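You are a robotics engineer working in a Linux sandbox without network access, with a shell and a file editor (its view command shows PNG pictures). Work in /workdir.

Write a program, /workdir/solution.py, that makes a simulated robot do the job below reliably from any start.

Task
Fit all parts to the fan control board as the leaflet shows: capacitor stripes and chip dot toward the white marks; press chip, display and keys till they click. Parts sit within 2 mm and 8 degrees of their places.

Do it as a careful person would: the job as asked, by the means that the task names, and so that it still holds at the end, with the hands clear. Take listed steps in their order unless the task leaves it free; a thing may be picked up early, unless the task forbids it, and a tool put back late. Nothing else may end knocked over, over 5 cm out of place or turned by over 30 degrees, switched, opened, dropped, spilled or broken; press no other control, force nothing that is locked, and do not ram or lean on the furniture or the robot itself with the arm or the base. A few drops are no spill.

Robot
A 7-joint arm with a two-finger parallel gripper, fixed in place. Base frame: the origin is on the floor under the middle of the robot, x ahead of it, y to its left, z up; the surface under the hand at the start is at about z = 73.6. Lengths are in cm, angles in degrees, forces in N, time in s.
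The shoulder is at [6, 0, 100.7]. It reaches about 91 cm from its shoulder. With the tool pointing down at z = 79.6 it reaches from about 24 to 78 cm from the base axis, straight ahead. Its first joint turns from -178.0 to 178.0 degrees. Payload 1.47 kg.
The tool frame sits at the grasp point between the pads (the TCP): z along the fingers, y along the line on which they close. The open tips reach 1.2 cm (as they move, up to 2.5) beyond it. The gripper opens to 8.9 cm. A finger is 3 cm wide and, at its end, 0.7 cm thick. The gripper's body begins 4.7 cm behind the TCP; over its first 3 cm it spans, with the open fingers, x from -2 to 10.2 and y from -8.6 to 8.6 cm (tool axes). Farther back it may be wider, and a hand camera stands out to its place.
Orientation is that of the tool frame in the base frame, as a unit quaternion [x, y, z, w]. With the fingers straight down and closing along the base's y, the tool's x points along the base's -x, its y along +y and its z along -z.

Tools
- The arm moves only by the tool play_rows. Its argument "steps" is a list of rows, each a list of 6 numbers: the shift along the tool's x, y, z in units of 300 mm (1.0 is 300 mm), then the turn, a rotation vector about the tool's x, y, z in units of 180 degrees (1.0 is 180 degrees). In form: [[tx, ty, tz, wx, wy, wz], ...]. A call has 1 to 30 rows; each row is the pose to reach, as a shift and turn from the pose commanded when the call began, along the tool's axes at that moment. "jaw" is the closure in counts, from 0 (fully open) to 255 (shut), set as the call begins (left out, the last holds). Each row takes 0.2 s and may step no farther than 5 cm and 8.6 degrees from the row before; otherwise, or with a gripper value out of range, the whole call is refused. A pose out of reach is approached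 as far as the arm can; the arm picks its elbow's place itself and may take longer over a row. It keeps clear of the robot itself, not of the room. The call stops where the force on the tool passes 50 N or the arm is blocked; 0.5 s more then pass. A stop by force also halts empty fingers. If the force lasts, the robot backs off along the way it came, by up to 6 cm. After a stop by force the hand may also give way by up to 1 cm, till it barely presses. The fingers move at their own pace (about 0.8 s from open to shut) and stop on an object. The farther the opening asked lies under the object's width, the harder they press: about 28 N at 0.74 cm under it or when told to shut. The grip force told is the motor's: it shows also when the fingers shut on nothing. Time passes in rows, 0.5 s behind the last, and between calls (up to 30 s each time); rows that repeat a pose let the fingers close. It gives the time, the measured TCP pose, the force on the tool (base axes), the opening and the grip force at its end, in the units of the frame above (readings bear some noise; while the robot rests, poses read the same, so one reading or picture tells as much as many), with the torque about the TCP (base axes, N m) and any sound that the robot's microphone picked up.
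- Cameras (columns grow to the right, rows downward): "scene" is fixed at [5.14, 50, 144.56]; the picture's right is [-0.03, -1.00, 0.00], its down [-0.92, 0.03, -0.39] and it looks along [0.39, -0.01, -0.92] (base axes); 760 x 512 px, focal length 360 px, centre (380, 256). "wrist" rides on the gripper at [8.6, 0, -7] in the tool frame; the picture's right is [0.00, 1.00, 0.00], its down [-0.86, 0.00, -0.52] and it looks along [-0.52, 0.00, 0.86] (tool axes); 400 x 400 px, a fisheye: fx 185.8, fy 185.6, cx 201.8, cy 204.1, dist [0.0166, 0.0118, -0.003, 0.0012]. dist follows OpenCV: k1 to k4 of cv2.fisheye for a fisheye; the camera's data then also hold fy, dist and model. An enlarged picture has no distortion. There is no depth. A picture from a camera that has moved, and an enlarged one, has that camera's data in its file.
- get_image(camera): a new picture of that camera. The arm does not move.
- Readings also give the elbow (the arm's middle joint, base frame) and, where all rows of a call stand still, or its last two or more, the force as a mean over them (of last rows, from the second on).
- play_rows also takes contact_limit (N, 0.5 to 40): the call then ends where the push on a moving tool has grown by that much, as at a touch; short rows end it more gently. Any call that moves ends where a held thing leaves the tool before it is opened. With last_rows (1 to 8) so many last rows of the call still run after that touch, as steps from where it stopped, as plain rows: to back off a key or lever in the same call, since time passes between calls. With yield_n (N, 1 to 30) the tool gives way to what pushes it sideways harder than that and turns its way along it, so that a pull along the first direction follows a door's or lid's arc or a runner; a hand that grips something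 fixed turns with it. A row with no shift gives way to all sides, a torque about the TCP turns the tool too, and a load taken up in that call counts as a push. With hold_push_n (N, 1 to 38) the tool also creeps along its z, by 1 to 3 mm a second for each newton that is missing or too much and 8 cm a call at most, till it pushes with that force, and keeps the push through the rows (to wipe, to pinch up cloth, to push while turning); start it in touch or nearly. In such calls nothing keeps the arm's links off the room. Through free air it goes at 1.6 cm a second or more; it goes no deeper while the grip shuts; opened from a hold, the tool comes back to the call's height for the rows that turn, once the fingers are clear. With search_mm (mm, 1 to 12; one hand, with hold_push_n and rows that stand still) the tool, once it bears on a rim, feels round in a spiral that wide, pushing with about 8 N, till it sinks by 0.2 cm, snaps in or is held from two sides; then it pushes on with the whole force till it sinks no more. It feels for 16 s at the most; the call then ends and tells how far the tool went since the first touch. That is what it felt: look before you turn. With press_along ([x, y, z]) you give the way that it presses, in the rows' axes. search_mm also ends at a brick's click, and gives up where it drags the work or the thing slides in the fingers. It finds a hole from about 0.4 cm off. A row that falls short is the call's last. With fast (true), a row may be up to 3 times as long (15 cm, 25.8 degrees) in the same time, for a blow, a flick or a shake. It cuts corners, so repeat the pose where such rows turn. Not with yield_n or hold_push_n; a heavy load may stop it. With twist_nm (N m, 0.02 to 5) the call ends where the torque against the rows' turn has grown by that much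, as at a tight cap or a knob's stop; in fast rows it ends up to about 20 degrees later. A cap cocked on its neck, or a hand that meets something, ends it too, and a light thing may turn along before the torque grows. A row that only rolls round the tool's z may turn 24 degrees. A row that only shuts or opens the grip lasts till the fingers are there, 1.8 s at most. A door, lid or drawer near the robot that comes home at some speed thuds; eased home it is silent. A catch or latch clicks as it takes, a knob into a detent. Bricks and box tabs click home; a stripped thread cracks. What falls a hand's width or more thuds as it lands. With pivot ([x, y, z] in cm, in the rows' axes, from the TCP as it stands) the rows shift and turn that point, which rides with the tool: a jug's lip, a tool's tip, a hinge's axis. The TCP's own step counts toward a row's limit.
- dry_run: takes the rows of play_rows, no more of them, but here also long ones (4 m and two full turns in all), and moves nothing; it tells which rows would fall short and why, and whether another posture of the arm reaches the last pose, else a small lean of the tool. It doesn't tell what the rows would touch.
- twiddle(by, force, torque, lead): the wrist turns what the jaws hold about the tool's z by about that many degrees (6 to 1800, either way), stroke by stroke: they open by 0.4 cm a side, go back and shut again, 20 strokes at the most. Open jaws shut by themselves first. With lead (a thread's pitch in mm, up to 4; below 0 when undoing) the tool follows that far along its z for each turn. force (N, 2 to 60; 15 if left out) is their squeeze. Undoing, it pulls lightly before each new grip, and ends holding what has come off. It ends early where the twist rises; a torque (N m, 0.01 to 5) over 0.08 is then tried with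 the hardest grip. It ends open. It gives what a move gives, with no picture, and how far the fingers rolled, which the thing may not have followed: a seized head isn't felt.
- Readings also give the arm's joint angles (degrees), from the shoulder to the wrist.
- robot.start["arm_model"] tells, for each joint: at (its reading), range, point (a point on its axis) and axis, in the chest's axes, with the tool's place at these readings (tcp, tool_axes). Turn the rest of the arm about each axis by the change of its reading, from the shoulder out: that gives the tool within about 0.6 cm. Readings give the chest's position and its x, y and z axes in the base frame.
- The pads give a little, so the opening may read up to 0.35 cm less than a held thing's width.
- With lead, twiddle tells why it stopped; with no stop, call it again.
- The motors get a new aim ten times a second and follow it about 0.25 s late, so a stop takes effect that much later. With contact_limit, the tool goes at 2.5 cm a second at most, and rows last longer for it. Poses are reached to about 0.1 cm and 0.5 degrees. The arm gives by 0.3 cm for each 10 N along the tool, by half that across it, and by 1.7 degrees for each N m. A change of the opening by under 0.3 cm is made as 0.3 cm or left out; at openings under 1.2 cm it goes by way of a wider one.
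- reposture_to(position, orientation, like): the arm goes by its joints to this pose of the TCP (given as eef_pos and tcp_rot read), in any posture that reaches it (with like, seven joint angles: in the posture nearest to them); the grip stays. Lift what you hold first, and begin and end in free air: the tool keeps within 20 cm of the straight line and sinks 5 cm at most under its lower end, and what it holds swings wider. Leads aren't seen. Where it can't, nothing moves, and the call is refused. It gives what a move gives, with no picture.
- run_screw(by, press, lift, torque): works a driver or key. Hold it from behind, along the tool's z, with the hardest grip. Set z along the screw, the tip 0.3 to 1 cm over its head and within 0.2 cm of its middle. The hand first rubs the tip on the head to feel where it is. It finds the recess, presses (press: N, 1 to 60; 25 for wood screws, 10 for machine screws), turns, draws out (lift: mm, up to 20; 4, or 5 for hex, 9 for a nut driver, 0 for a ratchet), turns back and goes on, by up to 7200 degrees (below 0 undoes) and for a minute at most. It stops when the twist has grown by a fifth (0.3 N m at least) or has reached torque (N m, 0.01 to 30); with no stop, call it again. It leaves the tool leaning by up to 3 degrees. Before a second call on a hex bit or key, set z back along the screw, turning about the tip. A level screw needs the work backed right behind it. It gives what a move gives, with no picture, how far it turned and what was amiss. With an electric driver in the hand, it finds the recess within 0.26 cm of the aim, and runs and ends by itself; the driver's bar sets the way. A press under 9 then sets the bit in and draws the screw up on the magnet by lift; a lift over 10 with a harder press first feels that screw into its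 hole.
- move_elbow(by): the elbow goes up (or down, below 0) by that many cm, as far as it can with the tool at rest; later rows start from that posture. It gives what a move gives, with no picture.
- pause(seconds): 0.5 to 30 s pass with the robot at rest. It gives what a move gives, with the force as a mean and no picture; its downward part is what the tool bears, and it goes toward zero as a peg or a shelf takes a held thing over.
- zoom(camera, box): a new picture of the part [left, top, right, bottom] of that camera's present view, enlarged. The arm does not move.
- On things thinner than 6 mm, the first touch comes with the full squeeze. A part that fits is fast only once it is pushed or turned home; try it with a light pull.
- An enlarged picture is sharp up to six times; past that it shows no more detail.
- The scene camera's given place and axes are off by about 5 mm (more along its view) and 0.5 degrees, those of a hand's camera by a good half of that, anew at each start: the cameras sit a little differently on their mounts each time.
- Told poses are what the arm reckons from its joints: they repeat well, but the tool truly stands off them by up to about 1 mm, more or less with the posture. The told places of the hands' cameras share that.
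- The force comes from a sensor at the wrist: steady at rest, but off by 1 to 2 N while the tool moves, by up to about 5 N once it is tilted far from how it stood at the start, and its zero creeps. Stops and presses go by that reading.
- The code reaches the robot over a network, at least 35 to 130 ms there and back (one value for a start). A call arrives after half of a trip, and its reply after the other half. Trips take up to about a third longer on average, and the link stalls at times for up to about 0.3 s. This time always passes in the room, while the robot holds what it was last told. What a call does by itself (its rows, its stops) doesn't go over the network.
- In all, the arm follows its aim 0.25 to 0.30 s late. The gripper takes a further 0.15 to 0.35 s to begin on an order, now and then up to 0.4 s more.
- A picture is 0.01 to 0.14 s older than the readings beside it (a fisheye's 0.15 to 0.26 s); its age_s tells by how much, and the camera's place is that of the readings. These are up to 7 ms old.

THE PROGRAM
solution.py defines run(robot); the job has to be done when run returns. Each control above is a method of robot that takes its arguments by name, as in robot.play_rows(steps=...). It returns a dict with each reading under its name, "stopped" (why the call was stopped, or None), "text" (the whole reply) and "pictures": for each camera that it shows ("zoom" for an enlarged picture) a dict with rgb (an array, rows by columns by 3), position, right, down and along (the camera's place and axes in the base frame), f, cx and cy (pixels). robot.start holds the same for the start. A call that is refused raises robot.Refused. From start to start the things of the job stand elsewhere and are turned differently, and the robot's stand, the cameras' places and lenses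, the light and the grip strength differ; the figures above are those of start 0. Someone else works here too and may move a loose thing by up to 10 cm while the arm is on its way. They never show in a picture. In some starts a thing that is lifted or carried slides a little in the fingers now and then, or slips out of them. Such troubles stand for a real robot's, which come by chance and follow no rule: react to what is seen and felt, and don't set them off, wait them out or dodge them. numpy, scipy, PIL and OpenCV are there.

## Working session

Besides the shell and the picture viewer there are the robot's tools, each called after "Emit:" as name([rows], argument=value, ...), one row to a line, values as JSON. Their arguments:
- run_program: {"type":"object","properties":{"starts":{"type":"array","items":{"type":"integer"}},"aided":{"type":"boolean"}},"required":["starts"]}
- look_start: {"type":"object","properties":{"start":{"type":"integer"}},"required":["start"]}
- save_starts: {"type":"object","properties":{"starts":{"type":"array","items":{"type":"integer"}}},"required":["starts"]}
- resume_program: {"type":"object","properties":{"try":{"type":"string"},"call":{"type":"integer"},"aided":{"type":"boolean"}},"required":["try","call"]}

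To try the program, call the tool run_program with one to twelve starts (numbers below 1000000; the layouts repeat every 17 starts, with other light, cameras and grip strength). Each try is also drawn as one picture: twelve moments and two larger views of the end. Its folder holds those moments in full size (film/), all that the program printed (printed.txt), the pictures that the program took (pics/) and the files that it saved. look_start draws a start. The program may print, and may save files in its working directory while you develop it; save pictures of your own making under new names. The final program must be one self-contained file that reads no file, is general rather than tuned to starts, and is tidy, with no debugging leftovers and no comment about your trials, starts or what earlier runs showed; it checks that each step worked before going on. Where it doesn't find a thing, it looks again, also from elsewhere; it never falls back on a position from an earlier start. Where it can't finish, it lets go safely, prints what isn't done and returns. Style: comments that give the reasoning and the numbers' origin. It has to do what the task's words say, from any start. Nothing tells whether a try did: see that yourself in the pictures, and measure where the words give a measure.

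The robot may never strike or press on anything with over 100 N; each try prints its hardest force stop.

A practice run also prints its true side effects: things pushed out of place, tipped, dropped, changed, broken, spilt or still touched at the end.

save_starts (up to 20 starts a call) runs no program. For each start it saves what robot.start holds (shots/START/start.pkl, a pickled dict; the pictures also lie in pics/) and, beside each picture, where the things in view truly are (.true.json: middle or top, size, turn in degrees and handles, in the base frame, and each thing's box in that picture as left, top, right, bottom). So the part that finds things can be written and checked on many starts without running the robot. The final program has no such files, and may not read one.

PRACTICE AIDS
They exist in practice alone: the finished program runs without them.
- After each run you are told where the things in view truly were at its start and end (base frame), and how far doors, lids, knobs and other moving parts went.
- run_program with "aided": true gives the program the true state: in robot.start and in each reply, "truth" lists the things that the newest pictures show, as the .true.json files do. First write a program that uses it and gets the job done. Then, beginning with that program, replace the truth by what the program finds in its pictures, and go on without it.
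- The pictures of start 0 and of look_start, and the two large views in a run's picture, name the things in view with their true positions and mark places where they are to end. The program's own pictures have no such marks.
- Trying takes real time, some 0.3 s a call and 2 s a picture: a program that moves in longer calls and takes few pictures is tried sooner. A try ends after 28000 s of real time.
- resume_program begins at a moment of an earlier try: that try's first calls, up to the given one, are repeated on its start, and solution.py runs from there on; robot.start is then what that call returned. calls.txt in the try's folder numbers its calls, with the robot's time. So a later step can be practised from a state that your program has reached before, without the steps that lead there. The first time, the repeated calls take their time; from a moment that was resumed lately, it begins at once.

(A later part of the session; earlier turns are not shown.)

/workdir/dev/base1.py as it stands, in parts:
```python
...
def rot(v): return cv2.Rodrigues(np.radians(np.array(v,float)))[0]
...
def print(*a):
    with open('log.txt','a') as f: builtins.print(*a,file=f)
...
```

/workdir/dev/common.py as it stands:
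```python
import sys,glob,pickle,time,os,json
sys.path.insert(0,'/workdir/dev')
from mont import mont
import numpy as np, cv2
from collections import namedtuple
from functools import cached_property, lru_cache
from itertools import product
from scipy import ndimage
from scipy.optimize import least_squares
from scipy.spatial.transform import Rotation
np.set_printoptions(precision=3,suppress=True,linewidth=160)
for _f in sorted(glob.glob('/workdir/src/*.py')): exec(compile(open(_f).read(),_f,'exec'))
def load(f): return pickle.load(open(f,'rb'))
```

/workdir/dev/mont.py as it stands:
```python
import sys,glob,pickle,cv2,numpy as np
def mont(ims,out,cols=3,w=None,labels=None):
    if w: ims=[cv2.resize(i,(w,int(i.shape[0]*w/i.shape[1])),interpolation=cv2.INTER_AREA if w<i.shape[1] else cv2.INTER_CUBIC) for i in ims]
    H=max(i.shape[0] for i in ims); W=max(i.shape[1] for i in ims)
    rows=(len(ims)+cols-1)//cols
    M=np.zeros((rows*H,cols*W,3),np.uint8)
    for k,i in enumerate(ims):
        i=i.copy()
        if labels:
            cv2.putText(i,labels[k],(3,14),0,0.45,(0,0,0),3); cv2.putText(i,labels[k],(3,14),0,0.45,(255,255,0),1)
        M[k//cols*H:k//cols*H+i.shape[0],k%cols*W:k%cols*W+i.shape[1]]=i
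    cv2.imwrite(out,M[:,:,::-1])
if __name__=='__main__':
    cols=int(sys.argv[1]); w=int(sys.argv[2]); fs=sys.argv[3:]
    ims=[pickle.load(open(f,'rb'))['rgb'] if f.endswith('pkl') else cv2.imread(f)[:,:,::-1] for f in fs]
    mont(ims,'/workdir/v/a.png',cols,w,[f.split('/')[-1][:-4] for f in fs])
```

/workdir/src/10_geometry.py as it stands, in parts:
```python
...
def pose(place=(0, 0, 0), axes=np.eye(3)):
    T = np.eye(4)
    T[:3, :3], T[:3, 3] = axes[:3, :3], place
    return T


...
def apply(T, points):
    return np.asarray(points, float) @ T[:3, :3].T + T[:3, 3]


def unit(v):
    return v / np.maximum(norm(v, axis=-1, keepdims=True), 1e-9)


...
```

Emit:
run_program(starts=[0,1,2,3,4,5,6,7,8,10,11,12], aided=true)

```text
start 0: the program ran to its end; ended at 15 s after 37 calls; force stops 0; side effects: none; picture: runs/012_start0/film.png
truly, at the start (base frame, cm): fan control board middle [32.2, 42.2, 75.6], turned -42.0 degrees; round buzzer middle [31.4, 75.0, 74.3], turned 57.0 degrees; terminal strip middle [9.1, 63.4, 75.5], turned -47.0 degrees; blue relay middle [13.1, 67.2, 75.5], turned -47.0 degrees; blue relay middle [16.7, 63.3, 75.5], turned -47.0 degrees; blue relay middle [20.3, 59.4, 75.5], turned -47.0 degrees; small purple capacitor middle [52.7, 25.2, 75.8], turned 133.0 degrees; small purple capacitor middle [56.3, 21.3, 75.8], turned -47.0 degrees; tall brown capacitor middle [65.1, 29.2, 74.4], turned -155.0 degrees; tall brown capacitor middle [49.0, 29.0, 76.1], turned 133.0 degrees; yellow filter capacitor middle [7.1, 48.4, 74.2], turned 148.0 degrees; copper choke middle [25.2, 76.8, 74.3], turned -120.0 degrees; finned board cooler middle [25.1, 28.9, 74.4], turned 30.0 degrees; grey motor capacitor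 middle [35.4, 54.3, 74.3], turned 142.0 degrees; small transformer middle [7.9, 74.4, 75.3], turned -84.0 degrees; long chip middle [16.4, 55.7, 75.1], turned -47.0 degrees
truly, at the end (base frame, cm): fan control board middle [32.2, 42.2, 75.6], turned -42.0 degrees; round buzzer middle [31.4, 75.0, 74.3], turned 57.0 degrees; terminal strip middle [9.1, 63.4, 75.5], turned -47.0 degrees; blue relay middle [13.1, 67.2, 75.5], turned -47.0 degrees; blue relay middle [16.7, 63.3, 75.5], turned -47.0 degrees; blue relay middle [20.3, 59.4, 75.5], turned -47.0 degrees; small purple capacitor middle [52.7, 25.2, 75.8], turned 133.0 degrees; small purple capacitor middle [56.3, 21.3, 75.8], turned -47.0 degrees; tall brown capacitor middle [65.1, 29.2, 74.4], turned -155.0 degrees; tall brown capacitor middle [49.0, 29.0, 76.1], turned 133.0 degrees; yellow filter capacitor middle [7.1, 48.4, 74.2], turned 148.0 degrees; copper choke middle [25.2, 76.8, 74.3], turned -120.0 degrees; finned board cooler middle [25.1, 28.9, 74.4], turned 30.0 degrees; grey motor capacitor middle [35.4, 54.3, 74.3], turned 142.0 degrees; small transformer middle [7.9, 74.4, 75.3], turned -84.0 degrees; long chip middle [16.4, 55.7, 75.1], turned -47.0 degrees

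start 1: the program ran to its end; ended at 15 s after 37 calls; force stops 0; side effects: none; picture: runs/012_start1/film.png
truly, at the start (base frame, cm): fan control board middle [35.9, 45.8, 77.0], turned -45.0 degrees; round buzzer middle [25.9, 76.7, 75.7], turned 140.0 degrees; terminal strip middle [10.7, 65.9, 76.9], turned -43.0 degrees; blue relay middle [14.4, 69.8, 76.9], turned -43.0 degrees; blue relay middle [18.3, 66.2, 76.9], turned -43.0 degrees; blue relay middle [22.1, 62.6, 76.9], turned -43.0 degrees; small purple capacitor middle [56.7, 30.6, 77.1], turned 137.0 degrees; small purple capacitor middle [60.6, 27.0, 77.1], turned -43.0 degrees; tall brown capacitor middle [33.7, 30.9, 75.8], turned -14.0 degrees; tall brown capacitor middle [52.8, 34.2, 77.4], turned 137.0 degrees; yellow filter capacitor middle [-1.9, 62.2, 75.5], turned 1.0 degrees; copper choke middle [32.0, 65.8, 75.7], turned -131.0 degrees; finned board cooler middle [26.9, 25.2, 75.8], turned 154.0 degrees; grey motor capacitor middle [49.6, 48.3, 75.7], turned -113.0 degrees; small transformer middle [4.3, 70.7, 76.6], turned 164.0 degrees; long chip middle [18.5, 58.6, 76.4], turned -43.0 degrees
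truly, at the end (base frame, cm): fan control board middle [35.9, 45.8, 77.0], turned -45.0 degrees; round buzzer middle [25.9, 76.7, 75.7], turned 140.0 degrees; terminal strip middle [10.7, 65.9, 76.9], turned -43.0 degrees; blue relay middle [14.4, 69.8, 76.9], turned -43.0 degrees; blue relay middle [18.3, 66.2, 76.9], turned -43.0 degrees; blue relay middle [22.1, 62.6, 76.9], turned -43.0 degrees; small purple capacitor middle [56.7, 30.6, 77.1], turned 137.0 degrees; small purple capacitor middle [60.6, 27.0, 77.1], turned -43.0 degrees; tall brown capacitor middle [33.7, 30.9, 75.8], turned -14.0 degrees; tall brown capacitor middle [52.8, 34.2, 77.4], turned 137.0 degrees; yellow filter capacitor middle [-1.9, 62.2, 75.5], turned 1.0 degrees; copper choke middle [32.0, 65.8, 75.7], turned -131.0 degrees; finned board cooler middle [26.9, 25.2, 75.8], turned 154.0 degrees; grey motor capacitor middle [49.6, 48.3, 75.7], turned -113.0 degrees; small transformer middle [4.3, 70.7, 76.6], turned 164.0 degrees; long chip middle [18.5, 58.6, 76.4], turned -43.0 degrees

start 2: the program ran to its end; ended at 18 s after 37 calls; force stops 0; side effects: none; picture: runs/012_start2/film.png
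truly, at the start (base frame, cm): fan control board middle [50.9, 11.1, 75.4], turned -80.0 degrees; round buzzer middle [55.7, 50.9, 74.2], turned -30.0 degrees; terminal strip middle [45.5, 42.7, 75.3], turned -87.0 degrees; blue relay middle [50.9, 43.0, 75.4], turned -87.0 degrees; blue relay middle [51.2, 37.7, 75.4], turned -87.0 degrees; blue relay middle [51.5, 32.4, 75.4], turned -87.0 degrees; small purple capacitor middle [54.0, -14.6, 75.6], turned 93.0 degrees; tall brown capacitor middle [74.0, -16.5, 74.3], turned -13.0 degrees; tall brown capacitor middle [53.7, -9.3, 75.9], turned 93.0 degrees; yellow filter capacitor middle [33.8, 47.1, 74.0], turned 116.0 degrees; copper choke middle [53.3, 56.7, 74.2], turned 15.0 degrees; finned board cooler middle [33.2, -11.4, 74.2], turned -113.0 degrees; grey motor capacitor middle [65.4, -32.2, 74.1], turned -49.0 degrees; small transformer middle [45.7, 51.3, 75.1], turned 76.0 degrees; long chip middle [46.1, 32.1, 74.9], turned -87.0 degrees; two-digit display middle [45.8, 37.4, 75.1], turned -87.0 degrees
truly, at the end (base frame, cm): fan control board middle [50.9, 11.1, 75.4], turned -80.0 degrees; round buzzer middle [55.7, 50.9, 74.2], turned -30.0 degrees; terminal strip middle [45.5, 42.7, 75.3], turned -87.0 degrees; blue relay middle [50.9, 43.0, 75.4], turned -87.0 degrees; blue relay middle [51.2, 37.7, 75.4], turned -87.0 degrees; blue relay middle [51.5, 32.4, 75.4], turned -87.0 degrees; small purple capacitor middle [54.0, -14.6, 75.6], turned 93.0 degrees; tall brown capacitor middle [74.0, -16.5, 74.3], turned -13.0 degrees; tall brown capacitor middle [53.7, -9.3, 75.9], turned 93.0 degrees; yellow filter capacitor middle [33.8, 47.1, 74.0], turned 116.0 degrees; copper choke middle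 [53.3, 56.7, 74.2], turned 15.0 degrees; finned board cooler middle [33.2, -11.4, 74.2], turned -113.0 degrees; grey motor capacitor middle [65.4, -32.2, 74.1], turned -49.0 degrees; small transformer middle [45.7, 51.3, 75.1], turned 76.0 degrees; long chip middle [46.1, 32.1, 74.9], turned -87.0 degrees; two-digit display middle [45.8, 37.4, 75.1], turned -87.0 degrees

start 3: the program ran to its end; ended at 15 s after 37 calls; force stops 0; side effects: none; picture: runs/012_start3/film.png
truly, at the start (base frame, cm): fan control board middle [44.7, 44.4, 75.1], turned -56.0 degrees; round buzzer middle [12.1, 75.9, 73.8], turned 120.0 degrees; terminal strip middle [20.0, 63.8, 75.0], turned -49.0 degrees; blue relay middle [24.0, 67.4, 75.0], turned -49.0 degrees; blue relay middle [27.5, 63.4, 75.0], turned -49.0 degrees; blue relay middle [31.0, 59.4, 75.0], turned -49.0 degrees; small purple capacitor middle [62.1, 24.0, 75.2], turned 131.0 degrees; small purple capacitor middle [65.6, 20.0, 75.2], turned -49.0 degrees; tall brown capacitor middle [46.4, 23.7, 73.9], turned -137.0 degrees; tall brown capacitor middle [58.6, 28.0, 75.5], turned 131.0 degrees; yellow filter capacitor middle [35.2, 74.0, 73.6], turned 93.0 degrees; copper choke middle [42.8, 76.5, 73.8], turned -121.0 degrees; finned board cooler middle [41.9, 24.3, 73.9], turned 98.0 degrees; grey motor capacitor middle [65.2, 11.8, 73.8], turned 74.0 degrees; small transformer middle [20.7, 47.2, 74.7], turned -54.0 degrees; long chip middle [27.0, 55.8, 74.5], turned -49.0 degrees
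truly, at the end (base frame, cm): fan control board middle [44.7, 44.4, 75.1], turned -56.0 degrees; round buzzer middle [12.1, 75.9, 73.8], turned 120.0 degrees; terminal strip middle [20.0, 63.8, 75.0], turned -49.0 degrees; blue relay middle [24.0, 67.4, 75.0], turned -49.0 degrees; blue relay middle [27.5, 63.4, 75.0], turned -49.0 degrees; blue relay middle [31.0, 59.4, 75.0], turned -49.0 degrees; small purple capacitor middle [62.1, 24.0, 75.2], turned 131.0 degrees; small purple capacitor middle [65.6, 20.0, 75.2], turned -49.0 degrees; tall brown capacitor middle [46.4, 23.7, 73.9], turned -137.0 degrees; tall brown capacitor middle [58.6, 28.0, 75.5], turned 131.0 degrees; yellow filter capacitor middle [35.2, 74.0, 73.6], turned 93.0 degrees; copper choke middle [42.8, 76.5, 73.8], turned -121.0 degrees; finned board cooler middle [41.9, 24.3, 73.9], turned 98.0 degrees; grey motor capacitor middle [65.2, 11.8, 73.8], turned 74.0 degrees; small transformer middle [20.7, 47.2, 74.7], turned -54.0 degrees; long chip middle [27.0, 55.8, 74.5], turned -49.0 degrees

start 4: the program ran to its end; ended at 18 s after 37 calls; force stops 0; side effects: none; picture: runs/012_start4/film.png
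truly, at the start (base frame, cm): fan control board middle [43.6, 29.4, 76.1], turned 60.0 degrees; round buzzer middle [34.7, 65.7, 74.8], turned -73.0 degrees; terminal strip middle [45.8, 61.2, 76.0], turned -95.0 degrees; blue relay middle [51.2, 60.7, 76.0], turned -95.0 degrees; blue relay middle [50.8, 55.4, 76.0], turned -95.0 degrees; blue relay middle [50.3, 50.2, 76.0], turned -95.0 degrees; small purple capacitor middle [46.2, 3.2, 76.3], turned 85.0 degrees; small purple capacitor middle [45.8, -2.0, 76.3], turned -95.0 degrees; tall brown capacitor middle [73.8, 4.0, 74.9], turned -124.0 degrees; tall brown capacitor middle [46.7, 8.5, 76.6], turned 85.0 degrees; yellow filter capacitor middle [56.7, 64.9, 75.3], turned -169.0 degrees; copper choke middle [53.1, 68.9, 74.9], turned -125.0 degrees; finned board cooler middle [27.0, 27.0, 74.9], turned 121.0 degrees; grey motor capacitor middle [47.6, -13.2, 74.8], turned -171.0 degrees; small transformer middle [37.3, 74.8, 75.8], turned 70.0 degrees; long chip middle [44.9, 50.6, 75.6], turned -95.0 degrees
truly, at the end (base frame, cm): fan control board middle [43.6, 29.4, 76.1], turned 60.0 degrees; round buzzer middle [34.7, 65.7, 74.8], turned -73.0 degrees; terminal strip middle [45.8, 61.2, 76.0], turned -95.0 degrees; blue relay middle [51.2, 60.7, 76.0], turned -95.0 degrees; blue relay middle [50.8, 55.4, 76.0], turned -95.0 degrees; blue relay middle [50.3, 50.2, 76.0], turned -95.0 degrees; small purple capacitor middle [46.2, 3.2, 76.3], turned 85.0 degrees; small purple capacitor middle [45.8, -2.0, 76.3], turned -95.0 degrees; tall brown capacitor middle [73.8, 4.0, 74.9], turned -124.0 degrees; tall brown capacitor middle [46.7, 8.5, 76.6], turned 85.0 degrees; yellow filter capacitor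 middle [56.7, 64.9, 75.3], turned -169.0 degrees; copper choke middle [53.1, 68.9, 74.9], turned -125.0 degrees; finned board cooler middle [27.0, 27.0, 74.9], turned 121.0 degrees; grey motor capacitor middle [47.6, -13.2, 74.8], turned -171.0 degrees; small transformer middle [37.3, 74.8, 75.8], turned 70.0 degrees; long chip middle [44.9, 50.6, 75.6], turned -95.0 degrees

start 5: the program ran to its end; ended at 16 s after 37 calls; force stops 0; side effects: none; picture: runs/012_start5/film.png
truly, at the start (base frame, cm): fan control board middle [35.6, 41.3, 75.8], turned -48.0 degrees; round buzzer middle [18.2, 67.1, 75.7], turned -166.0 degrees; terminal strip middle [9.7, 59.6, 75.7], turned -42.0 degrees; blue relay middle [13.3, 63.7, 75.8], turned -42.0 degrees; blue relay middle [17.2, 60.2, 75.8], turned -42.0 degrees; blue relay middle [21.2, 56.7, 75.8], turned -42.0 degrees; small purple capacitor middle [56.5, 25.4, 76.0], turned 138.0 degrees; small purple capacitor middle [60.5, 21.9, 76.0], turned -42.0 degrees; tall brown capacitor middle [31.9, 26.0, 74.6], turned -82.0 degrees; tall brown capacitor middle [52.5, 29.0, 76.3], turned 138.0 degrees; yellow filter capacitor middle [6.6, 73.9, 74.4], turned -104.0 degrees; copper choke middle [8.6, 44.8, 74.6], turned 39.0 degrees; finned board cooler middle [69.7, 21.4, 74.6], turned -31.0 degrees; grey motor capacitor middle [50.5, 0.4, 74.5], turned 74.0 degrees; small transformer middle [-1.9, 61.6, 75.5], turned 76.0 degrees; long chip middle [17.6, 52.6, 75.3], turned -42.0 degrees
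truly, at the end (base frame, cm): fan control board middle [35.6, 41.3, 75.8], turned -48.0 degrees; round buzzer middle [18.2, 67.1, 75.7], turned -166.0 degrees; terminal strip middle [9.7, 59.6, 75.7], turned -42.0 degrees; blue relay middle [13.3, 63.7, 75.8], turned -42.0 degrees; blue relay middle [17.2, 60.2, 75.8], turned -42.0 degrees; blue relay middle [21.2, 56.7, 75.8], turned -42.0 degrees; small purple capacitor middle [56.5, 25.4, 76.0], turned 138.0 degrees; small purple capacitor middle [60.5, 21.9, 76.0], turned -42.0 degrees; tall brown capacitor middle [31.9, 26.0, 74.6], turned -82.0 degrees; tall brown capacitor middle [52.5, 29.0, 76.3], turned 138.0 degrees; yellow filter capacitor middle [6.6, 73.9, 74.4], turned -104.0 degrees; copper choke middle [8.6, 44.8, 74.6], turned 39.0 degrees; finned board cooler middle [69.7, 21.4, 74.6], turned -31.0 degrees; grey motor capacitor middle [50.5, 0.4, 74.5], turned 74.0 degrees; small transformer middle [-1.9, 61.6, 75.5], turned 76.0 degrees; long chip middle [17.6, 52.6, 75.3], turned -42.0 degrees

start 6: the program ran to its end; ended at 17 s after 37 calls; force stops 0; side effects: none; picture: runs/012_start6/film.png
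truly, at the start (base frame, cm): fan control board middle [44.7, -0.6, 75.4], turned -97.0 degrees; round buzzer middle [33.3, 16.8, 74.2], turned -148.0 degrees; terminal strip middle [43.9, 30.0, 75.3], turned -94.0 degrees; blue relay middle [49.2, 29.6, 75.4], turned -94.0 degrees; blue relay middle [48.9, 24.3, 75.4], turned -94.0 degrees; blue relay middle [48.5, 19.0, 75.4], turned -94.0 degrees; small purple capacitor middle [45.1, -27.9, 75.6], turned 86.0 degrees; small purple capacitor middle [44.7, -33.2, 75.6], turned -94.0 degrees; tall brown capacitor middle [54.4, -36.7, 74.2], turned -98.0 degrees; tall brown capacitor middle [45.5, -22.7, 75.9], turned 86.0 degrees; yellow filter capacitor middle [56.3, 12.1, 74.0], turned -72.0 degrees; copper choke middle [30.1, 28.7, 74.2], turned 106.0 degrees; finned board cooler middle [65.4, -33.2, 74.2], turned 149.0 degrees; grey motor capacitor middle [32.5, -1.6, 74.1], turned -61.0 degrees; small transformer middle [27.7, 20.1, 75.1], turned 69.0 degrees; long chip middle [43.1, 19.4, 74.9], turned -94.0 degrees
truly, at the end (base frame, cm): fan control board middle [44.7, -0.6, 75.4], turned -97.0 degrees; round buzzer middle [33.3, 16.8, 74.2], turned -148.0 degrees; terminal strip middle [43.9, 30.0, 75.3], turned -94.0 degrees; blue relay middle [49.2, 29.6, 75.4], turned -94.0 degrees; blue relay middle [48.9, 24.3, 75.4], turned -94.0 degrees; blue relay middle [48.5, 19.0, 75.4], turned -94.0 degrees; small purple capacitor middle [45.1, -27.9, 75.6], turned 86.0 degrees; small purple capacitor middle [44.7, -33.2, 75.6], turned -94.0 degrees; tall brown capacitor middle [54.4, -36.7, 74.2], turned -98.0 degrees; tall brown capacitor middle [45.5, -22.7, 75.9], turned 86.0 degrees; yellow filter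 capacitor middle [56.3, 12.1, 74.0], turned -72.0 degrees; copper choke middle [30.1, 28.7, 74.2], turned 106.0 degrees; finned board cooler middle [65.4, -33.2, 74.2], turned 149.0 degrees; grey motor capacitor middle [32.5, -1.6, 74.1], turned -61.0 degrees; small transformer middle [27.7, 20.1, 75.1], turned 69.0 degrees; long chip middle [43.1, 19.4, 74.9], turned -94.0 degrees

start 7: the program ran to its end; ended at 16 s after 37 calls; force stops 0; side effects: none; picture: runs/012_start7/film.png
truly, at the start (base frame, cm): fan control board middle [44.5, 37.4, 76.7], turned -50.0 degrees; round buzzer middle [7.7, 52.7, 75.4], turned -126.0 degrees; terminal strip middle [19.9, 56.6, 76.6], turned -48.0 degrees; blue relay middle [24.0, 60.2, 76.6], turned -48.0 degrees; blue relay middle [27.5, 56.2, 76.6], turned -48.0 degrees; blue relay middle [31.0, 52.3, 76.6], turned -48.0 degrees; small purple capacitor middle [62.3, 17.0, 76.8], turned 132.0 degrees; small purple capacitor middle [65.8, 13.1, 76.8], turned -48.0 degrees; tall brown capacitor middle [38.5, 13.5, 75.5], turned 110.0 degrees; tall brown capacitor middle [58.8, 21.0, 77.1], turned 132.0 degrees; yellow filter capacitor middle [12.9, 59.6, 75.2], turned 111.0 degrees; copper choke middle [38.7, 67.5, 75.4], turned -142.0 degrees; finned board cooler middle [71.4, 23.0, 75.5], turned 130.0 degrees; grey motor capacitor middle [83.6, 27.9, 75.4], turned -107.0 degrees; small transformer middle [14.6, 44.5, 76.3], turned -22.0 degrees; long chip middle [27.0, 48.7, 76.1], turned -48.0 degrees
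truly, at the end (base frame, cm): fan control board middle [44.5, 37.4, 76.7], turned -50.0 degrees; round buzzer middle [7.7, 52.7, 75.4], turned -126.0 degrees; terminal strip middle [19.9, 56.6, 76.6], turned -48.0 degrees; blue relay middle [24.0, 60.2, 76.6], turned -48.0 degrees; blue relay middle [27.5, 56.2, 76.6], turned -48.0 degrees; blue relay middle [31.0, 52.3, 76.6], turned -48.0 degrees; small purple capacitor middle [62.3, 17.0, 76.8], turned 132.0 degrees; small purple capacitor middle [65.8, 13.1, 76.8], turned -48.0 degrees; tall brown capacitor middle [38.5, 13.5, 75.5], turned 110.0 degrees; tall brown capacitor middle [58.8, 21.0, 77.1], turned 132.0 degrees; yellow filter capacitor middle [12.9, 59.6, 75.2], turned 111.0 degrees; copper choke middle [38.7, 67.5, 75.4], turned -142.0 degrees; finned board cooler middle [71.4, 23.0, 75.5], turned 130.0 degrees; grey motor capacitor middle [83.6, 27.9, 75.4], turned -107.0 degrees; small transformer middle [14.6, 44.5, 76.3], turned -22.0 degrees; long chip middle [27.0, 48.7, 76.1], turned -48.0 degrees

start 8: the program ran to its end; ended at 19 s after 37 calls; force stops 0; side effects: none; picture: runs/012_start8/film.png
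truly, at the start (base frame, cm): fan control board middle [41.0, 47.7, 75.9], turned -40.0 degrees; round buzzer middle [4.2, 65.2, 74.6], turned 154.0 degrees; terminal strip middle [15.2, 65.9, 75.8], turned -40.0 degrees; blue relay middle [18.6, 70.0, 75.8], turned -40.0 degrees; blue relay middle [22.7, 66.6, 75.8], turned -40.0 degrees; blue relay middle [26.8, 63.2, 75.8], turned -40.0 degrees; small purple capacitor middle [62.8, 32.9, 76.0], turned 140.0 degrees; small purple capacitor middle [66.9, 29.5, 76.0], turned -40.0 degrees; tall brown capacitor middle [31.3, 26.7, 74.7], turned 180.0 degrees; tall brown capacitor middle [58.8, 36.3, 76.3], turned 140.0 degrees; yellow filter capacitor middle [24.3, 52.2, 74.4], turned 170.0 degrees; copper choke middle [14.2, 74.1, 74.6], turned -122.0 degrees; finned board cooler middle [45.7, 24.0, 74.7], turned -31.0 degrees; grey motor capacitor middle [42.3, 65.5, 74.6], turned -41.0 degrees; small transformer middle [27.1, 79.9, 75.5], turned -68.0 degrees; long chip middle [23.3, 59.1, 75.3], turned -40.0 degrees
truly, at the end (base frame, cm): fan control board middle [41.0, 47.7, 75.9], turned -40.0 degrees; round buzzer middle [4.2, 65.2, 74.6], turned 154.0 degrees; terminal strip middle [15.2, 65.9, 75.8], turned -40.0 degrees; blue relay middle [18.6, 70.0, 75.8], turned -40.0 degrees; blue relay middle [22.7, 66.6, 75.8], turned -40.0 degrees; blue relay middle [26.8, 63.2, 75.8], turned -40.0 degrees; small purple capacitor middle [62.8, 32.9, 76.0], turned 140.0 degrees; small purple capacitor middle [66.9, 29.5, 76.0], turned -40.0 degrees; tall brown capacitor middle [31.3, 26.7, 74.7], turned 180.0 degrees; tall brown capacitor middle [58.8, 36.3, 76.3], turned 140.0 degrees; yellow filter capacitor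 middle [24.3, 52.2, 74.4], turned 170.0 degrees; copper choke middle [14.2, 74.1, 74.6], turned -122.0 degrees; finned board cooler middle [45.7, 24.0, 74.7], turned -31.0 degrees; grey motor capacitor middle [42.3, 65.5, 74.6], turned -41.0 degrees; small transformer middle [27.1, 79.9, 75.5], turned -68.0 degrees; long chip middle [23.3, 59.1, 75.3], turned -40.0 degrees

start 10: the program ran to its end; ended at 20 s after 37 calls; force stops 0; side effects: none; picture: runs/012_start10/film.png
truly, at the start (base frame, cm): fan control board middle [37.2, 45.8, 75.9], turned -46.0 degrees; round buzzer middle [1.5, 71.4, 74.7], turned -166.0 degrees; terminal strip middle [12.2, 65.9, 75.8], turned -45.0 degrees; blue relay middle [16.0, 69.7, 75.9], turned -45.0 degrees; blue relay middle [19.7, 65.9, 75.9], turned -45.0 degrees; blue relay middle [23.4, 62.1, 75.9], turned -45.0 degrees; small purple capacitor middle [55.2, 30.0, 76.1], turned -79.0 degrees; small purple capacitor middle [60.3, 24.8, 76.1], turned -45.0 degrees; tall brown capacitor middle [38.9, 26.2, 74.7], turned -96.0 degrees; tall brown capacitor middle [52.8, 32.4, 76.4], turned 135.0 degrees; yellow filter capacitor middle [24.4, 81.3, 74.5], turned 50.0 degrees; copper choke middle [14.6, 76.8, 74.7], turned -174.0 degrees; finned board cooler middle [63.1, 11.9, 74.7], turned 121.0 degrees; grey motor capacitor middle [44.4, 13.6, 74.6], turned -149.0 degrees; small transformer middle [8.4, 52.5, 75.6], turned -125.0 degrees; long chip middle [19.6, 58.3, 75.4], turned -45.0 degrees
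truly, at the end (base frame, cm): fan control board middle [37.2, 45.8, 75.9], turned -46.0 degrees; round buzzer middle [1.5, 71.4, 74.7], turned -166.0 degrees; terminal strip middle [12.2, 65.9, 75.8], turned -45.0 degrees; blue relay middle [16.0, 69.7, 75.9], turned -45.0 degrees; blue relay middle [19.7, 65.9, 75.9], turned -45.0 degrees; blue relay middle [23.4, 62.1, 75.9], turned -45.0 degrees; small purple capacitor middle [55.2, 30.0, 76.1], turned -79.0 degrees; small purple capacitor middle [60.3, 24.8, 76.1], turned -45.0 degrees; tall brown capacitor middle [38.9, 26.2, 74.7], turned -96.0 degrees; tall brown capacitor middle [52.8, 32.4, 76.4], turned 135.0 degrees; yellow filter capacitor middle [24.4, 81.3, 74.5], turned 50.0 degrees; copper choke middle [14.6, 76.8, 74.7], turned -174.0 degrees; finned board cooler middle [63.1, 11.9, 74.7], turned 121.0 degrees; grey motor capacitor middle [44.4, 13.6, 74.6], turned -149.0 degrees; small transformer middle [8.4, 52.5, 75.6], turned -125.0 degrees; long chip middle [19.6, 58.3, 75.4], turned -45.0 degrees

start 11: the program ran to its end; ended at 18 s after 37 calls; force stops 0; side effects: none; picture: runs/012_start11/film.png
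truly, at the start (base frame, cm): fan control board middle [39.4, 49.1, 76.1], turned -45.0 degrees; round buzzer middle [23.6, 76.8, 75.8], turned -135.0 degrees; terminal strip middle [15.3, 69.5, 76.0], turned -45.0 degrees; blue relay middle [19.1, 73.3, 76.0], turned -45.0 degrees; blue relay middle [22.8, 69.5, 76.0], turned -45.0 degrees; blue relay middle [26.6, 65.8, 76.0], turned -45.0 degrees; small purple capacitor middle [59.8, 32.4, 76.2], turned 135.0 degrees; small purple capacitor middle [63.6, 28.7, 76.2], turned -45.0 degrees; tall brown capacitor middle [54.7, 41.2, 74.9], turned 40.0 degrees; tall brown capacitor middle [56.1, 36.2, 76.5], turned 135.0 degrees; yellow filter capacitor middle [6.2, 78.4, 74.6], turned 106.0 degrees; copper choke middle [34.4, 66.0, 74.9], turned 83.0 degrees; finned board cooler middle [37.7, 26.3, 74.9], turned -58.0 degrees; grey motor capacitor middle [44.0, 32.6, 74.8], turned -46.0 degrees; small transformer middle [2.2, 72.2, 75.7], turned 17.0 degrees; long chip middle [22.8, 62.0, 75.5], turned -45.0 degrees
truly, at the end (base frame, cm): fan control board middle [39.4, 49.1, 76.1], turned -45.0 degrees; round buzzer middle [23.6, 76.8, 75.8], turned -135.0 degrees; terminal strip middle [15.3, 69.5, 76.0], turned -45.0 degrees; blue relay middle [19.1, 73.3, 76.0], turned -45.0 degrees; blue relay middle [22.8, 69.5, 76.0], turned -45.0 degrees; blue relay middle [26.6, 65.8, 76.0], turned -45.0 degrees; small purple capacitor middle [59.8, 32.4, 76.2], turned 135.0 degrees; small purple capacitor middle [63.6, 28.7, 76.2], turned -45.0 degrees; tall brown capacitor middle [54.7, 41.2, 74.9], turned 40.0 degrees; tall brown capacitor middle [56.1, 36.2, 76.5], turned 135.0 degrees; yellow filter capacitor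 middle [6.2, 78.4, 74.6], turned 106.0 degrees; copper choke middle [34.4, 66.0, 74.9], turned 83.0 degrees; finned board cooler middle [37.7, 26.3, 74.9], turned -58.0 degrees; grey motor capacitor middle [44.0, 32.6, 74.8], turned -46.0 degrees; small transformer middle [2.2, 72.2, 75.7], turned 17.0 degrees; long chip middle [22.8, 62.0, 75.5], turned -45.0 degrees

start 12: the program ran to its end; ended at 19 s after 37 calls; force stops 0; side effects: none; picture: runs/012_start12/film.png
truly, at the start (base frame, cm): fan control board middle [52.6, 8.4, 76.2], turned -96.0 degrees; round buzzer middle [56.6, 43.3, 75.9], turned 112.0 degrees; terminal strip middle [45.9, 39.7, 76.1], turned -87.0 degrees; blue relay middle [51.3, 39.9, 76.1], turned -87.0 degrees; blue relay middle [51.6, 34.7, 76.1], turned -87.0 degrees; blue relay middle [51.9, 29.4, 76.1], turned -87.0 degrees; small purple capacitor middle [54.2, -17.7, 76.3], turned 93.0 degrees; small purple capacitor middle [54.5, -23.0, 76.3], turned -87.0 degrees; tall brown capacitor middle [54.9, -30.6, 75.0], turned -28.0 degrees; tall brown capacitor middle [54.0, -12.4, 76.6], turned 93.0 degrees; yellow filter capacitor middle [57.3, 29.0, 76.4], turned 25.0 degrees; copper choke middle [51.6, 48.0, 75.0], turned 86.0 degrees; finned board cooler middle [70.8, -21.1, 75.0], turned -28.0 degrees; grey motor capacitor middle [45.9, -32.1, 74.9], turned 148.0 degrees; small transformer middle [64.0, 39.5, 75.8], turned -152.0 degrees; long chip middle [46.5, 29.1, 75.6], turned -87.0 degrees
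truly, at the end (base frame, cm): fan control board middle [52.6, 8.4, 76.2], turned -96.0 degrees; round buzzer middle [56.6, 43.3, 75.9], turned 112.0 degrees; terminal strip middle [45.9, 39.7, 76.1], turned -87.0 degrees; blue relay middle [51.3, 39.9, 76.1], turned -87.0 degrees; blue relay middle [51.6, 34.7, 76.1], turned -87.0 degrees; blue relay middle [51.9, 29.4, 76.1], turned -87.0 degrees; small purple capacitor middle [54.2, -17.7, 76.3], turned 93.0 degrees; tall brown capacitor middle [54.9, -30.6, 75.0], turned -28.0 degrees; tall brown capacitor middle [54.0, -12.4, 76.6], turned 93.0 degrees; yellow filter capacitor middle [57.3, 29.0, 76.4], turned 25.0 degrees; copper choke middle [51.6, 48.0, 75.0], turned 86.0 degrees; finned board cooler middle [70.8, -21.1, 75.0], turned -28.0 degrees; grey motor capacitor middle [45.9, -32.1, 74.9], turned 148.0 degrees; small transformer middle [64.0, 39.5, 75.8], turned -152.0 degrees; long chip middle [46.5, 29.1, 75.6], turned -87.0 degrees; two-digit display middle [46.2, 34.4, 75.8], turned -87.0 degrees
```

```bash
cd /workdir; cat /tmp/top.txt; for d in runs/012_*; do echo $d; head -1 $d/log.txt; grep -i -E "refused|short|joint angles" $d/log.txt; tail -2 $d/log.txt; done
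```

```text
top - 01:29:38 up  1:23,  0 users,  load average: 0.02, 0.01, 0.00
Tasks: 95 total, 1 running, 94 sleep, 0 d-sleep, 0 stopped, 0 zombie
%Cpu(s):  0.0 us,  2.4 sy,  0.0 ni, 90.2 id,  0.0 wa,  0.0 hi,  0.0 si,  7.3 st 
MiB Mem :   3984.7 total,   3359.7 free,    498.8 used,    345.4 buff/cache     
MiB Swap:      0.0 total,      0.0 free,      0.0 used.   3485.9 avail Mem 

  PID USER      PR  NI    VIRT    RES    SHR S  %CPU  %MEM     TIME+ COMMAND
    1 root      10 -10   70572  17156  10044 S   0.0   0.4   0:13.08 process_a+
    2 root      20   0       0      0      0 S   0.0   0.0   0:00.00 kthreadd
    3 root      20   0       0      0      0 S   0.0   0.0   0:00.00 pool_work+
    4 root       0 -20       0      0      0 I   0.0   0.0   0:00.00 kworker/R+
    5 root       0 -20       0      0      0 I   0.0   0.0   0:00.00 kworker/R+
    6 root       0 -20       0      0      0 I   0.0   0.0   0:00.00 kworker/R+
    7 root       0 -20       0      0      0 I   0.0   0.0   0:00.00 kworker/R+
    8 root       0 -20       0      0      0 I   0.0   0.0   0:00.00 kworker/R+
   10 root       0 -20       0      0      0 I   0.0   0.0   0:00.00 kworker/0+
   13 root       0 -20       0      0      0 I   0.0   0.0   0:00.00 kworker/R+
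   14 root      20   0       0      0      0 S   0.0   0.0   0:00.01 ksoftirqd+
   15 root      20   0       0      0      0 I   0.0   0.0   0:00.34 rcu_preem+
   16 root      20   0       0      0      0 S   0.0   0.0   0:00.00 rcu_exp_p+
runs/012_start0
1799026189.3278208 2573 2 [82.4, -24.1, 0.4, 123.2, 0.2, 80.7, -97.2]
joint angles: [80.6, -34.4, 1.8, 131.7, 1.5, 57.8, -1.2]
-40 [-0.1, -44.2, -32.2, 142.9, -38.9, 45.5, 29.0] 14.7 28.158515691757202
1799026219.9575634
runs/012_start1
1799026168.4415402 2515 2 [87.9, -4.1, 1.0, 104.7, 0.1, 79.4, -91.1]
joint angles: [99.1, -34.8, -7.4, 131.7, -6.6, 58.1, 5.3]
-40 [8.0, -48.0, -37.5, 142.0, -45.8, 49.9, 33.7] 14.5 25.305652141571045
1799026197.2838147
runs/012_start10
1799026170.167559 2531 2 [92.0, -42.5, -64.4, 124.4, -38.4, 80.0, -137.2]
joint angles: [2.6, -34.8, 5.9, 131.8, 5.1, 57.9, -4.0]
110 [103.7, -37.0, 5.5, 145.0, 6.2, 37.1, -4.8] 19.5 31.881950855255127
1799026206.1659439
runs/012_start11
1799026171.6336386 2539 2 [74.8, 2.8, 1.2, 92.3, -0.1, 84.8, -104.0]
joint angles: [70.4, -34.8, 4.1, 132.0, 3.6, 57.6, -3.1]
-40 [1.5, -44.9, -33.3, 142.7, -40.4, 46.3, 29.9] 17.5 29.46803569793701
1799026204.7038581
runs/012_start12
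1799026188.6257668 2565 2 [92.8, -34.5, -59.3, 119.6, -29.6, 81.0, -136.3]
joint angles: [28.9, -35.0, -8.3, 131.8, -7.0, 58.0, 5.7]
110 [105.0, -37.2, 4.4, 145.4, 5.3, 36.4, -4.2] 18.6 31.882346391677856
1799026223.786798
runs/012_start2
1799026186.128587 2549 2 [-42.6, -14.2, 13.8, 114.0, 3.4, 79.9, 150.3]
joint angles: [-36.9, -34.8, 7.7, 131.6, 6.5, 58.2, -5.2]
110 [105.8, -37.1, 3.6, 145.2, 4.5, 36.7, -3.3] 17.3 31.382372856140137
1799026220.6080368
runs/012_start3
1799026169.330092 2523 2 [75.3, -21.6, 1.1, 132.4, 0.4, 69.2, -103.9]
joint angles: [70.1, -34.6, 4.8, 131.7, 4.0, 57.8, -3.2]
-40 [0.2, -44.2, -32.7, 142.9, -39.1, 45.2, 28.8] 15.1 27.035850286483765
1799026199.9717495
runs/012_start4
1799026187.104522 2557 2 [90.1, -45.2, -62.4, 120.9, -39.2, 85.4, -139.6]
joint angles: [16.3, -34.9, -7.4, 131.8, -6.1, 58.1, 5.0]
110 [104.2, -37.0, 5.1, 145.1, 5.7, 36.9, -4.2] 17.8 30.732630491256714
1799026221.1362512
runs/012_start5
1799026208.9836593 2629 2 [91.8, -0.8, 0.7, 110.5, 0.0, 70.3, -87.5]
joint angles: [98.2, -34.8, -4.0, 132.0, -4.0, 57.5, 3.4]
-40 [4.9, -46.6, -35.6, 142.5, -43.9, 47.8, 32.4] 15.4 25.31614589691162
1799026236.8385823
runs/012_start6
1799026207.1290703 2613 2 [89.2, 63.5, -116.2, 122.3, 53.7, 95.5, 138.7]
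joint angles: [-7.5, -35.0, 8.3, 131.6, 7.0, 58.3, -5.6]
110 [102.9, -36.9, 6.2, 145.2, 7.1, 36.7, -5.3] 17.1 27.453813791275024
1799026237.4154432
runs/012_start7
1799026208.4727967 2621 2 [66.0, 4.0, 0.3, 90.6, 0.0, 85.2, -113.7]
joint angles: [69.5, -34.7, -2.4, 131.9, -2.1, 57.8, 1.9]
-40 [1.5, -44.8, -33.5, 142.7, -40.1, 46.2, 29.4] 15.8 25.888830184936523
1799026236.5374715
runs/012_start8
1799026205.6247036 2593 2 [52.4, 3.5, 0.4, 93.4, 0.0, 83.1, -127.3]
joint angles: [42.5, -35.0, 7.5, 131.8, 6.6, 57.9, -5.2]
-40 [0.6, -44.6, -32.9, 143.1, -39.9, 45.6, 29.6] 18.7 29.142414808273315
1799026237.354629
```

```bash
cd /workdir
cat > /tmp/p.py <<'E'
import sys; sys.path.insert(0,'/workdir/dev')
from cal0 import *
for s in (0,6):
    m=load(f'/workdir/shots/{s}/start.pkl')['arm_model']
    if s==0: print({k:(v if k!='joints' else v[0]) for k,v in m.items()})
    T=np.eye(4)
    for j in m['joints']:
        print(apply(T,j['point']),T[:3,:3]@j['axis'],j['range'])
        T=T@pose(j['point'],rot(-j['at']*unit(np.array(j['axis'],float))))@pose(-np.array(j['point']))
    print(apply(T,m['tcp']),(T[:3,:3]@np.array(m['tool_axes']).T).round(2).tolist())
E
python3 /tmp/p.py; sed -n 3,5p runs/012_start0/log.txt;  sed -n 3,3p runs/012_start6/log.txt; python3 dev/mont.py 10 190 runs/012_start7/0*.pkl runs/012_start2/0*.pkl
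```

```text
{'at': [82.43, -24.09, 0.39, 123.24, 0.15, 80.68, -97.24], 'range': [[-175.0, 175.0], [-116.0, 118.0], [-175.0, 175.0], [-3.0, 181.0], [-175.0, 175.0], [-95.0, 178.0], [-175.0, 175.0]], 'point': [[6.0, 0.0, 0.0], [6.0, 0.0, 0.0], [4.42, -11.86, 26.75], [5.02, -7.1, 28.89], [9.41, 27.67, 31.09], [9.41, 27.67, 31.09], [10.37, 35.24, 21.42]], 'axis': [[0.0, 0.0, 1.0], [-0.9913, 0.1317, 0.0], [-0.0538, -0.4046, 0.9129], [-0.9921, 0.1255, -0.0028], [0.1243, 0.9794, -0.1591], [-0.992, 0.1259, -0.0002], [0.0006, 0.0029, -1.0]], 'slides': [False, False, False, False, False, False, False], 'tcp': [10.38, 35.28, 6.44], 'tool_axes': [[-1.0, -0.0001, -0.0006], [-0.0001, 1.0, 0.0029], [0.0006, 0.0029, -1.0]]}
 -2.27427884e-01  9.70950238e+01]
clock: 2.7
eef_pos: [10.94, 39.7, 111.97]
 176.30129199]Traceback (most recent call last):
  File "/tmp/p.py", line 7, in <module>
    for j in m['joints']:
             ~^^^^^^^^^^
KeyError: 'joints'
```

View /workdir/v/a.png

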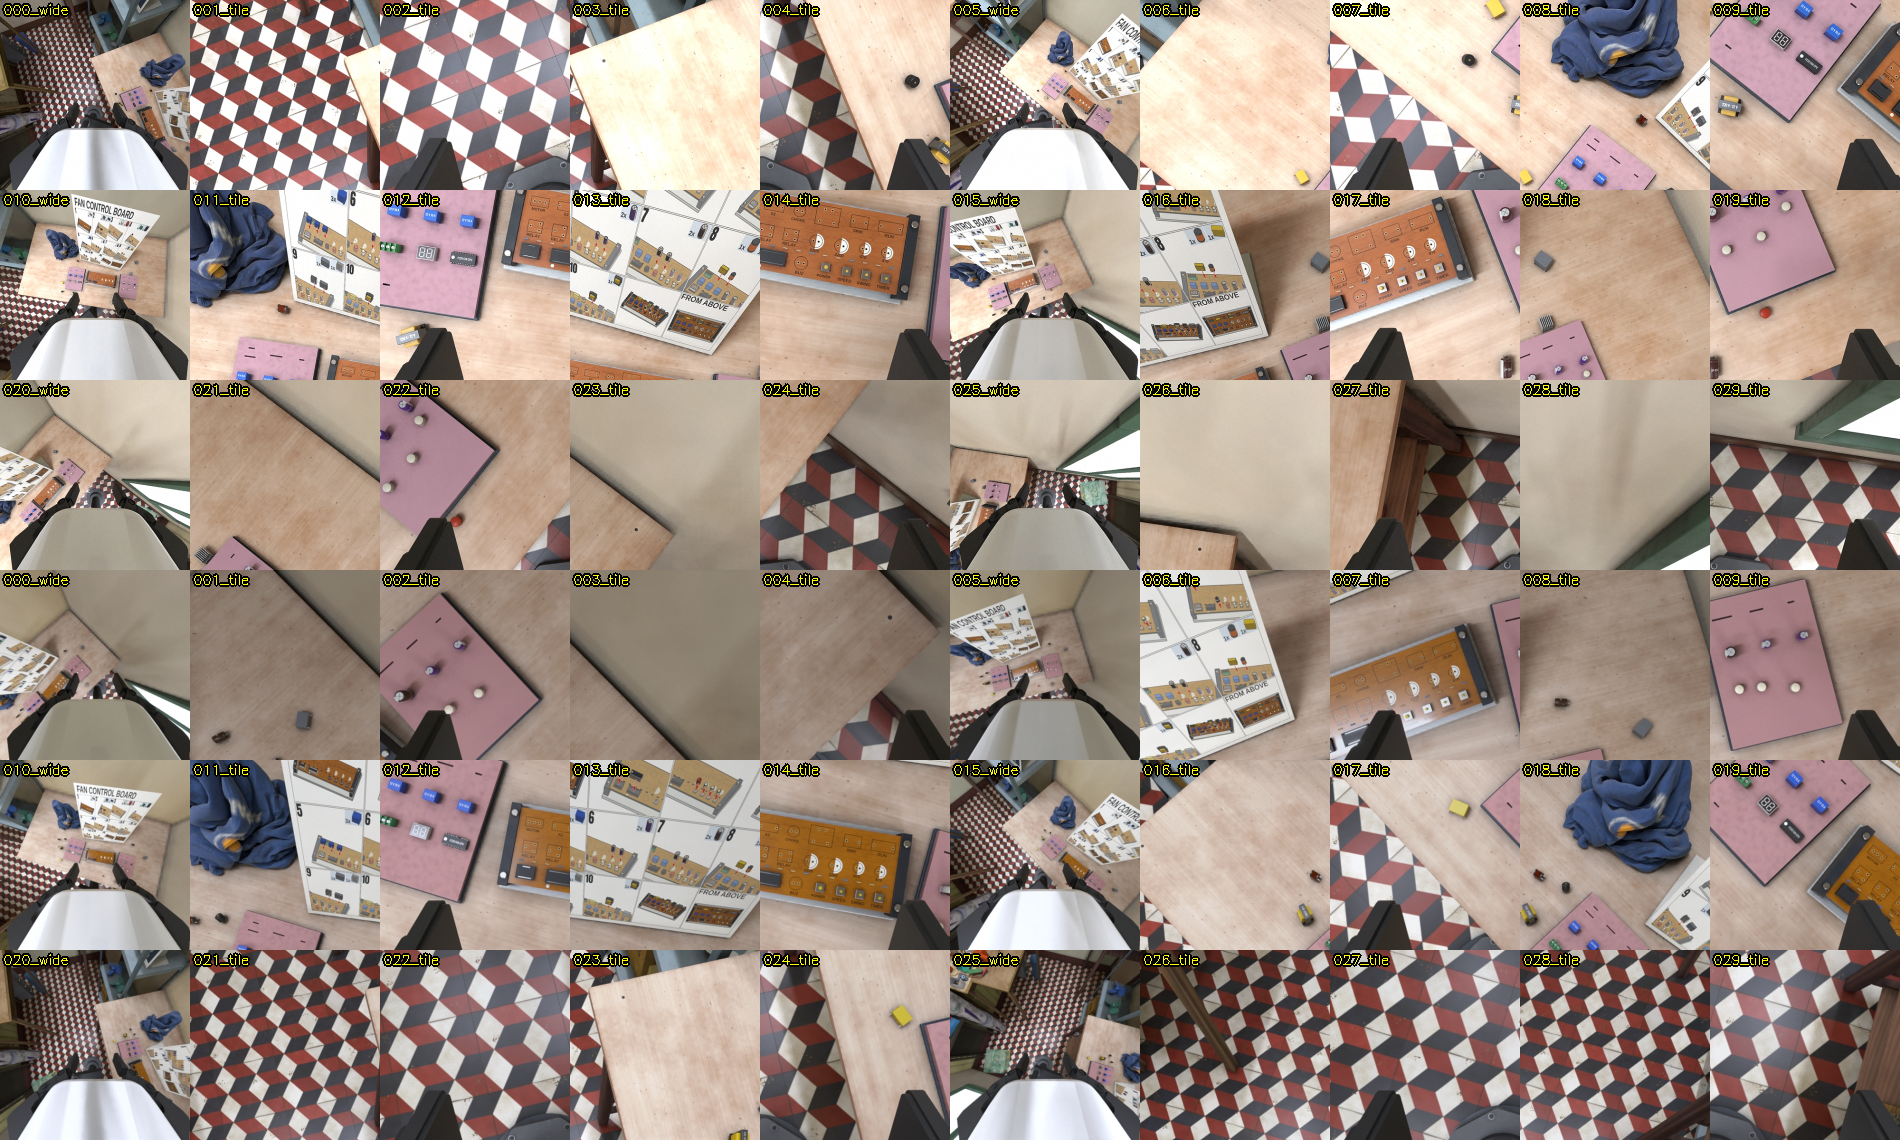

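```bash
cd /workdir; python3 dev/mont.py 2 800 runs/012_start2/005_wide.pkl runs/012_start2/010_wide.pkl
```

```text
(no output)
```

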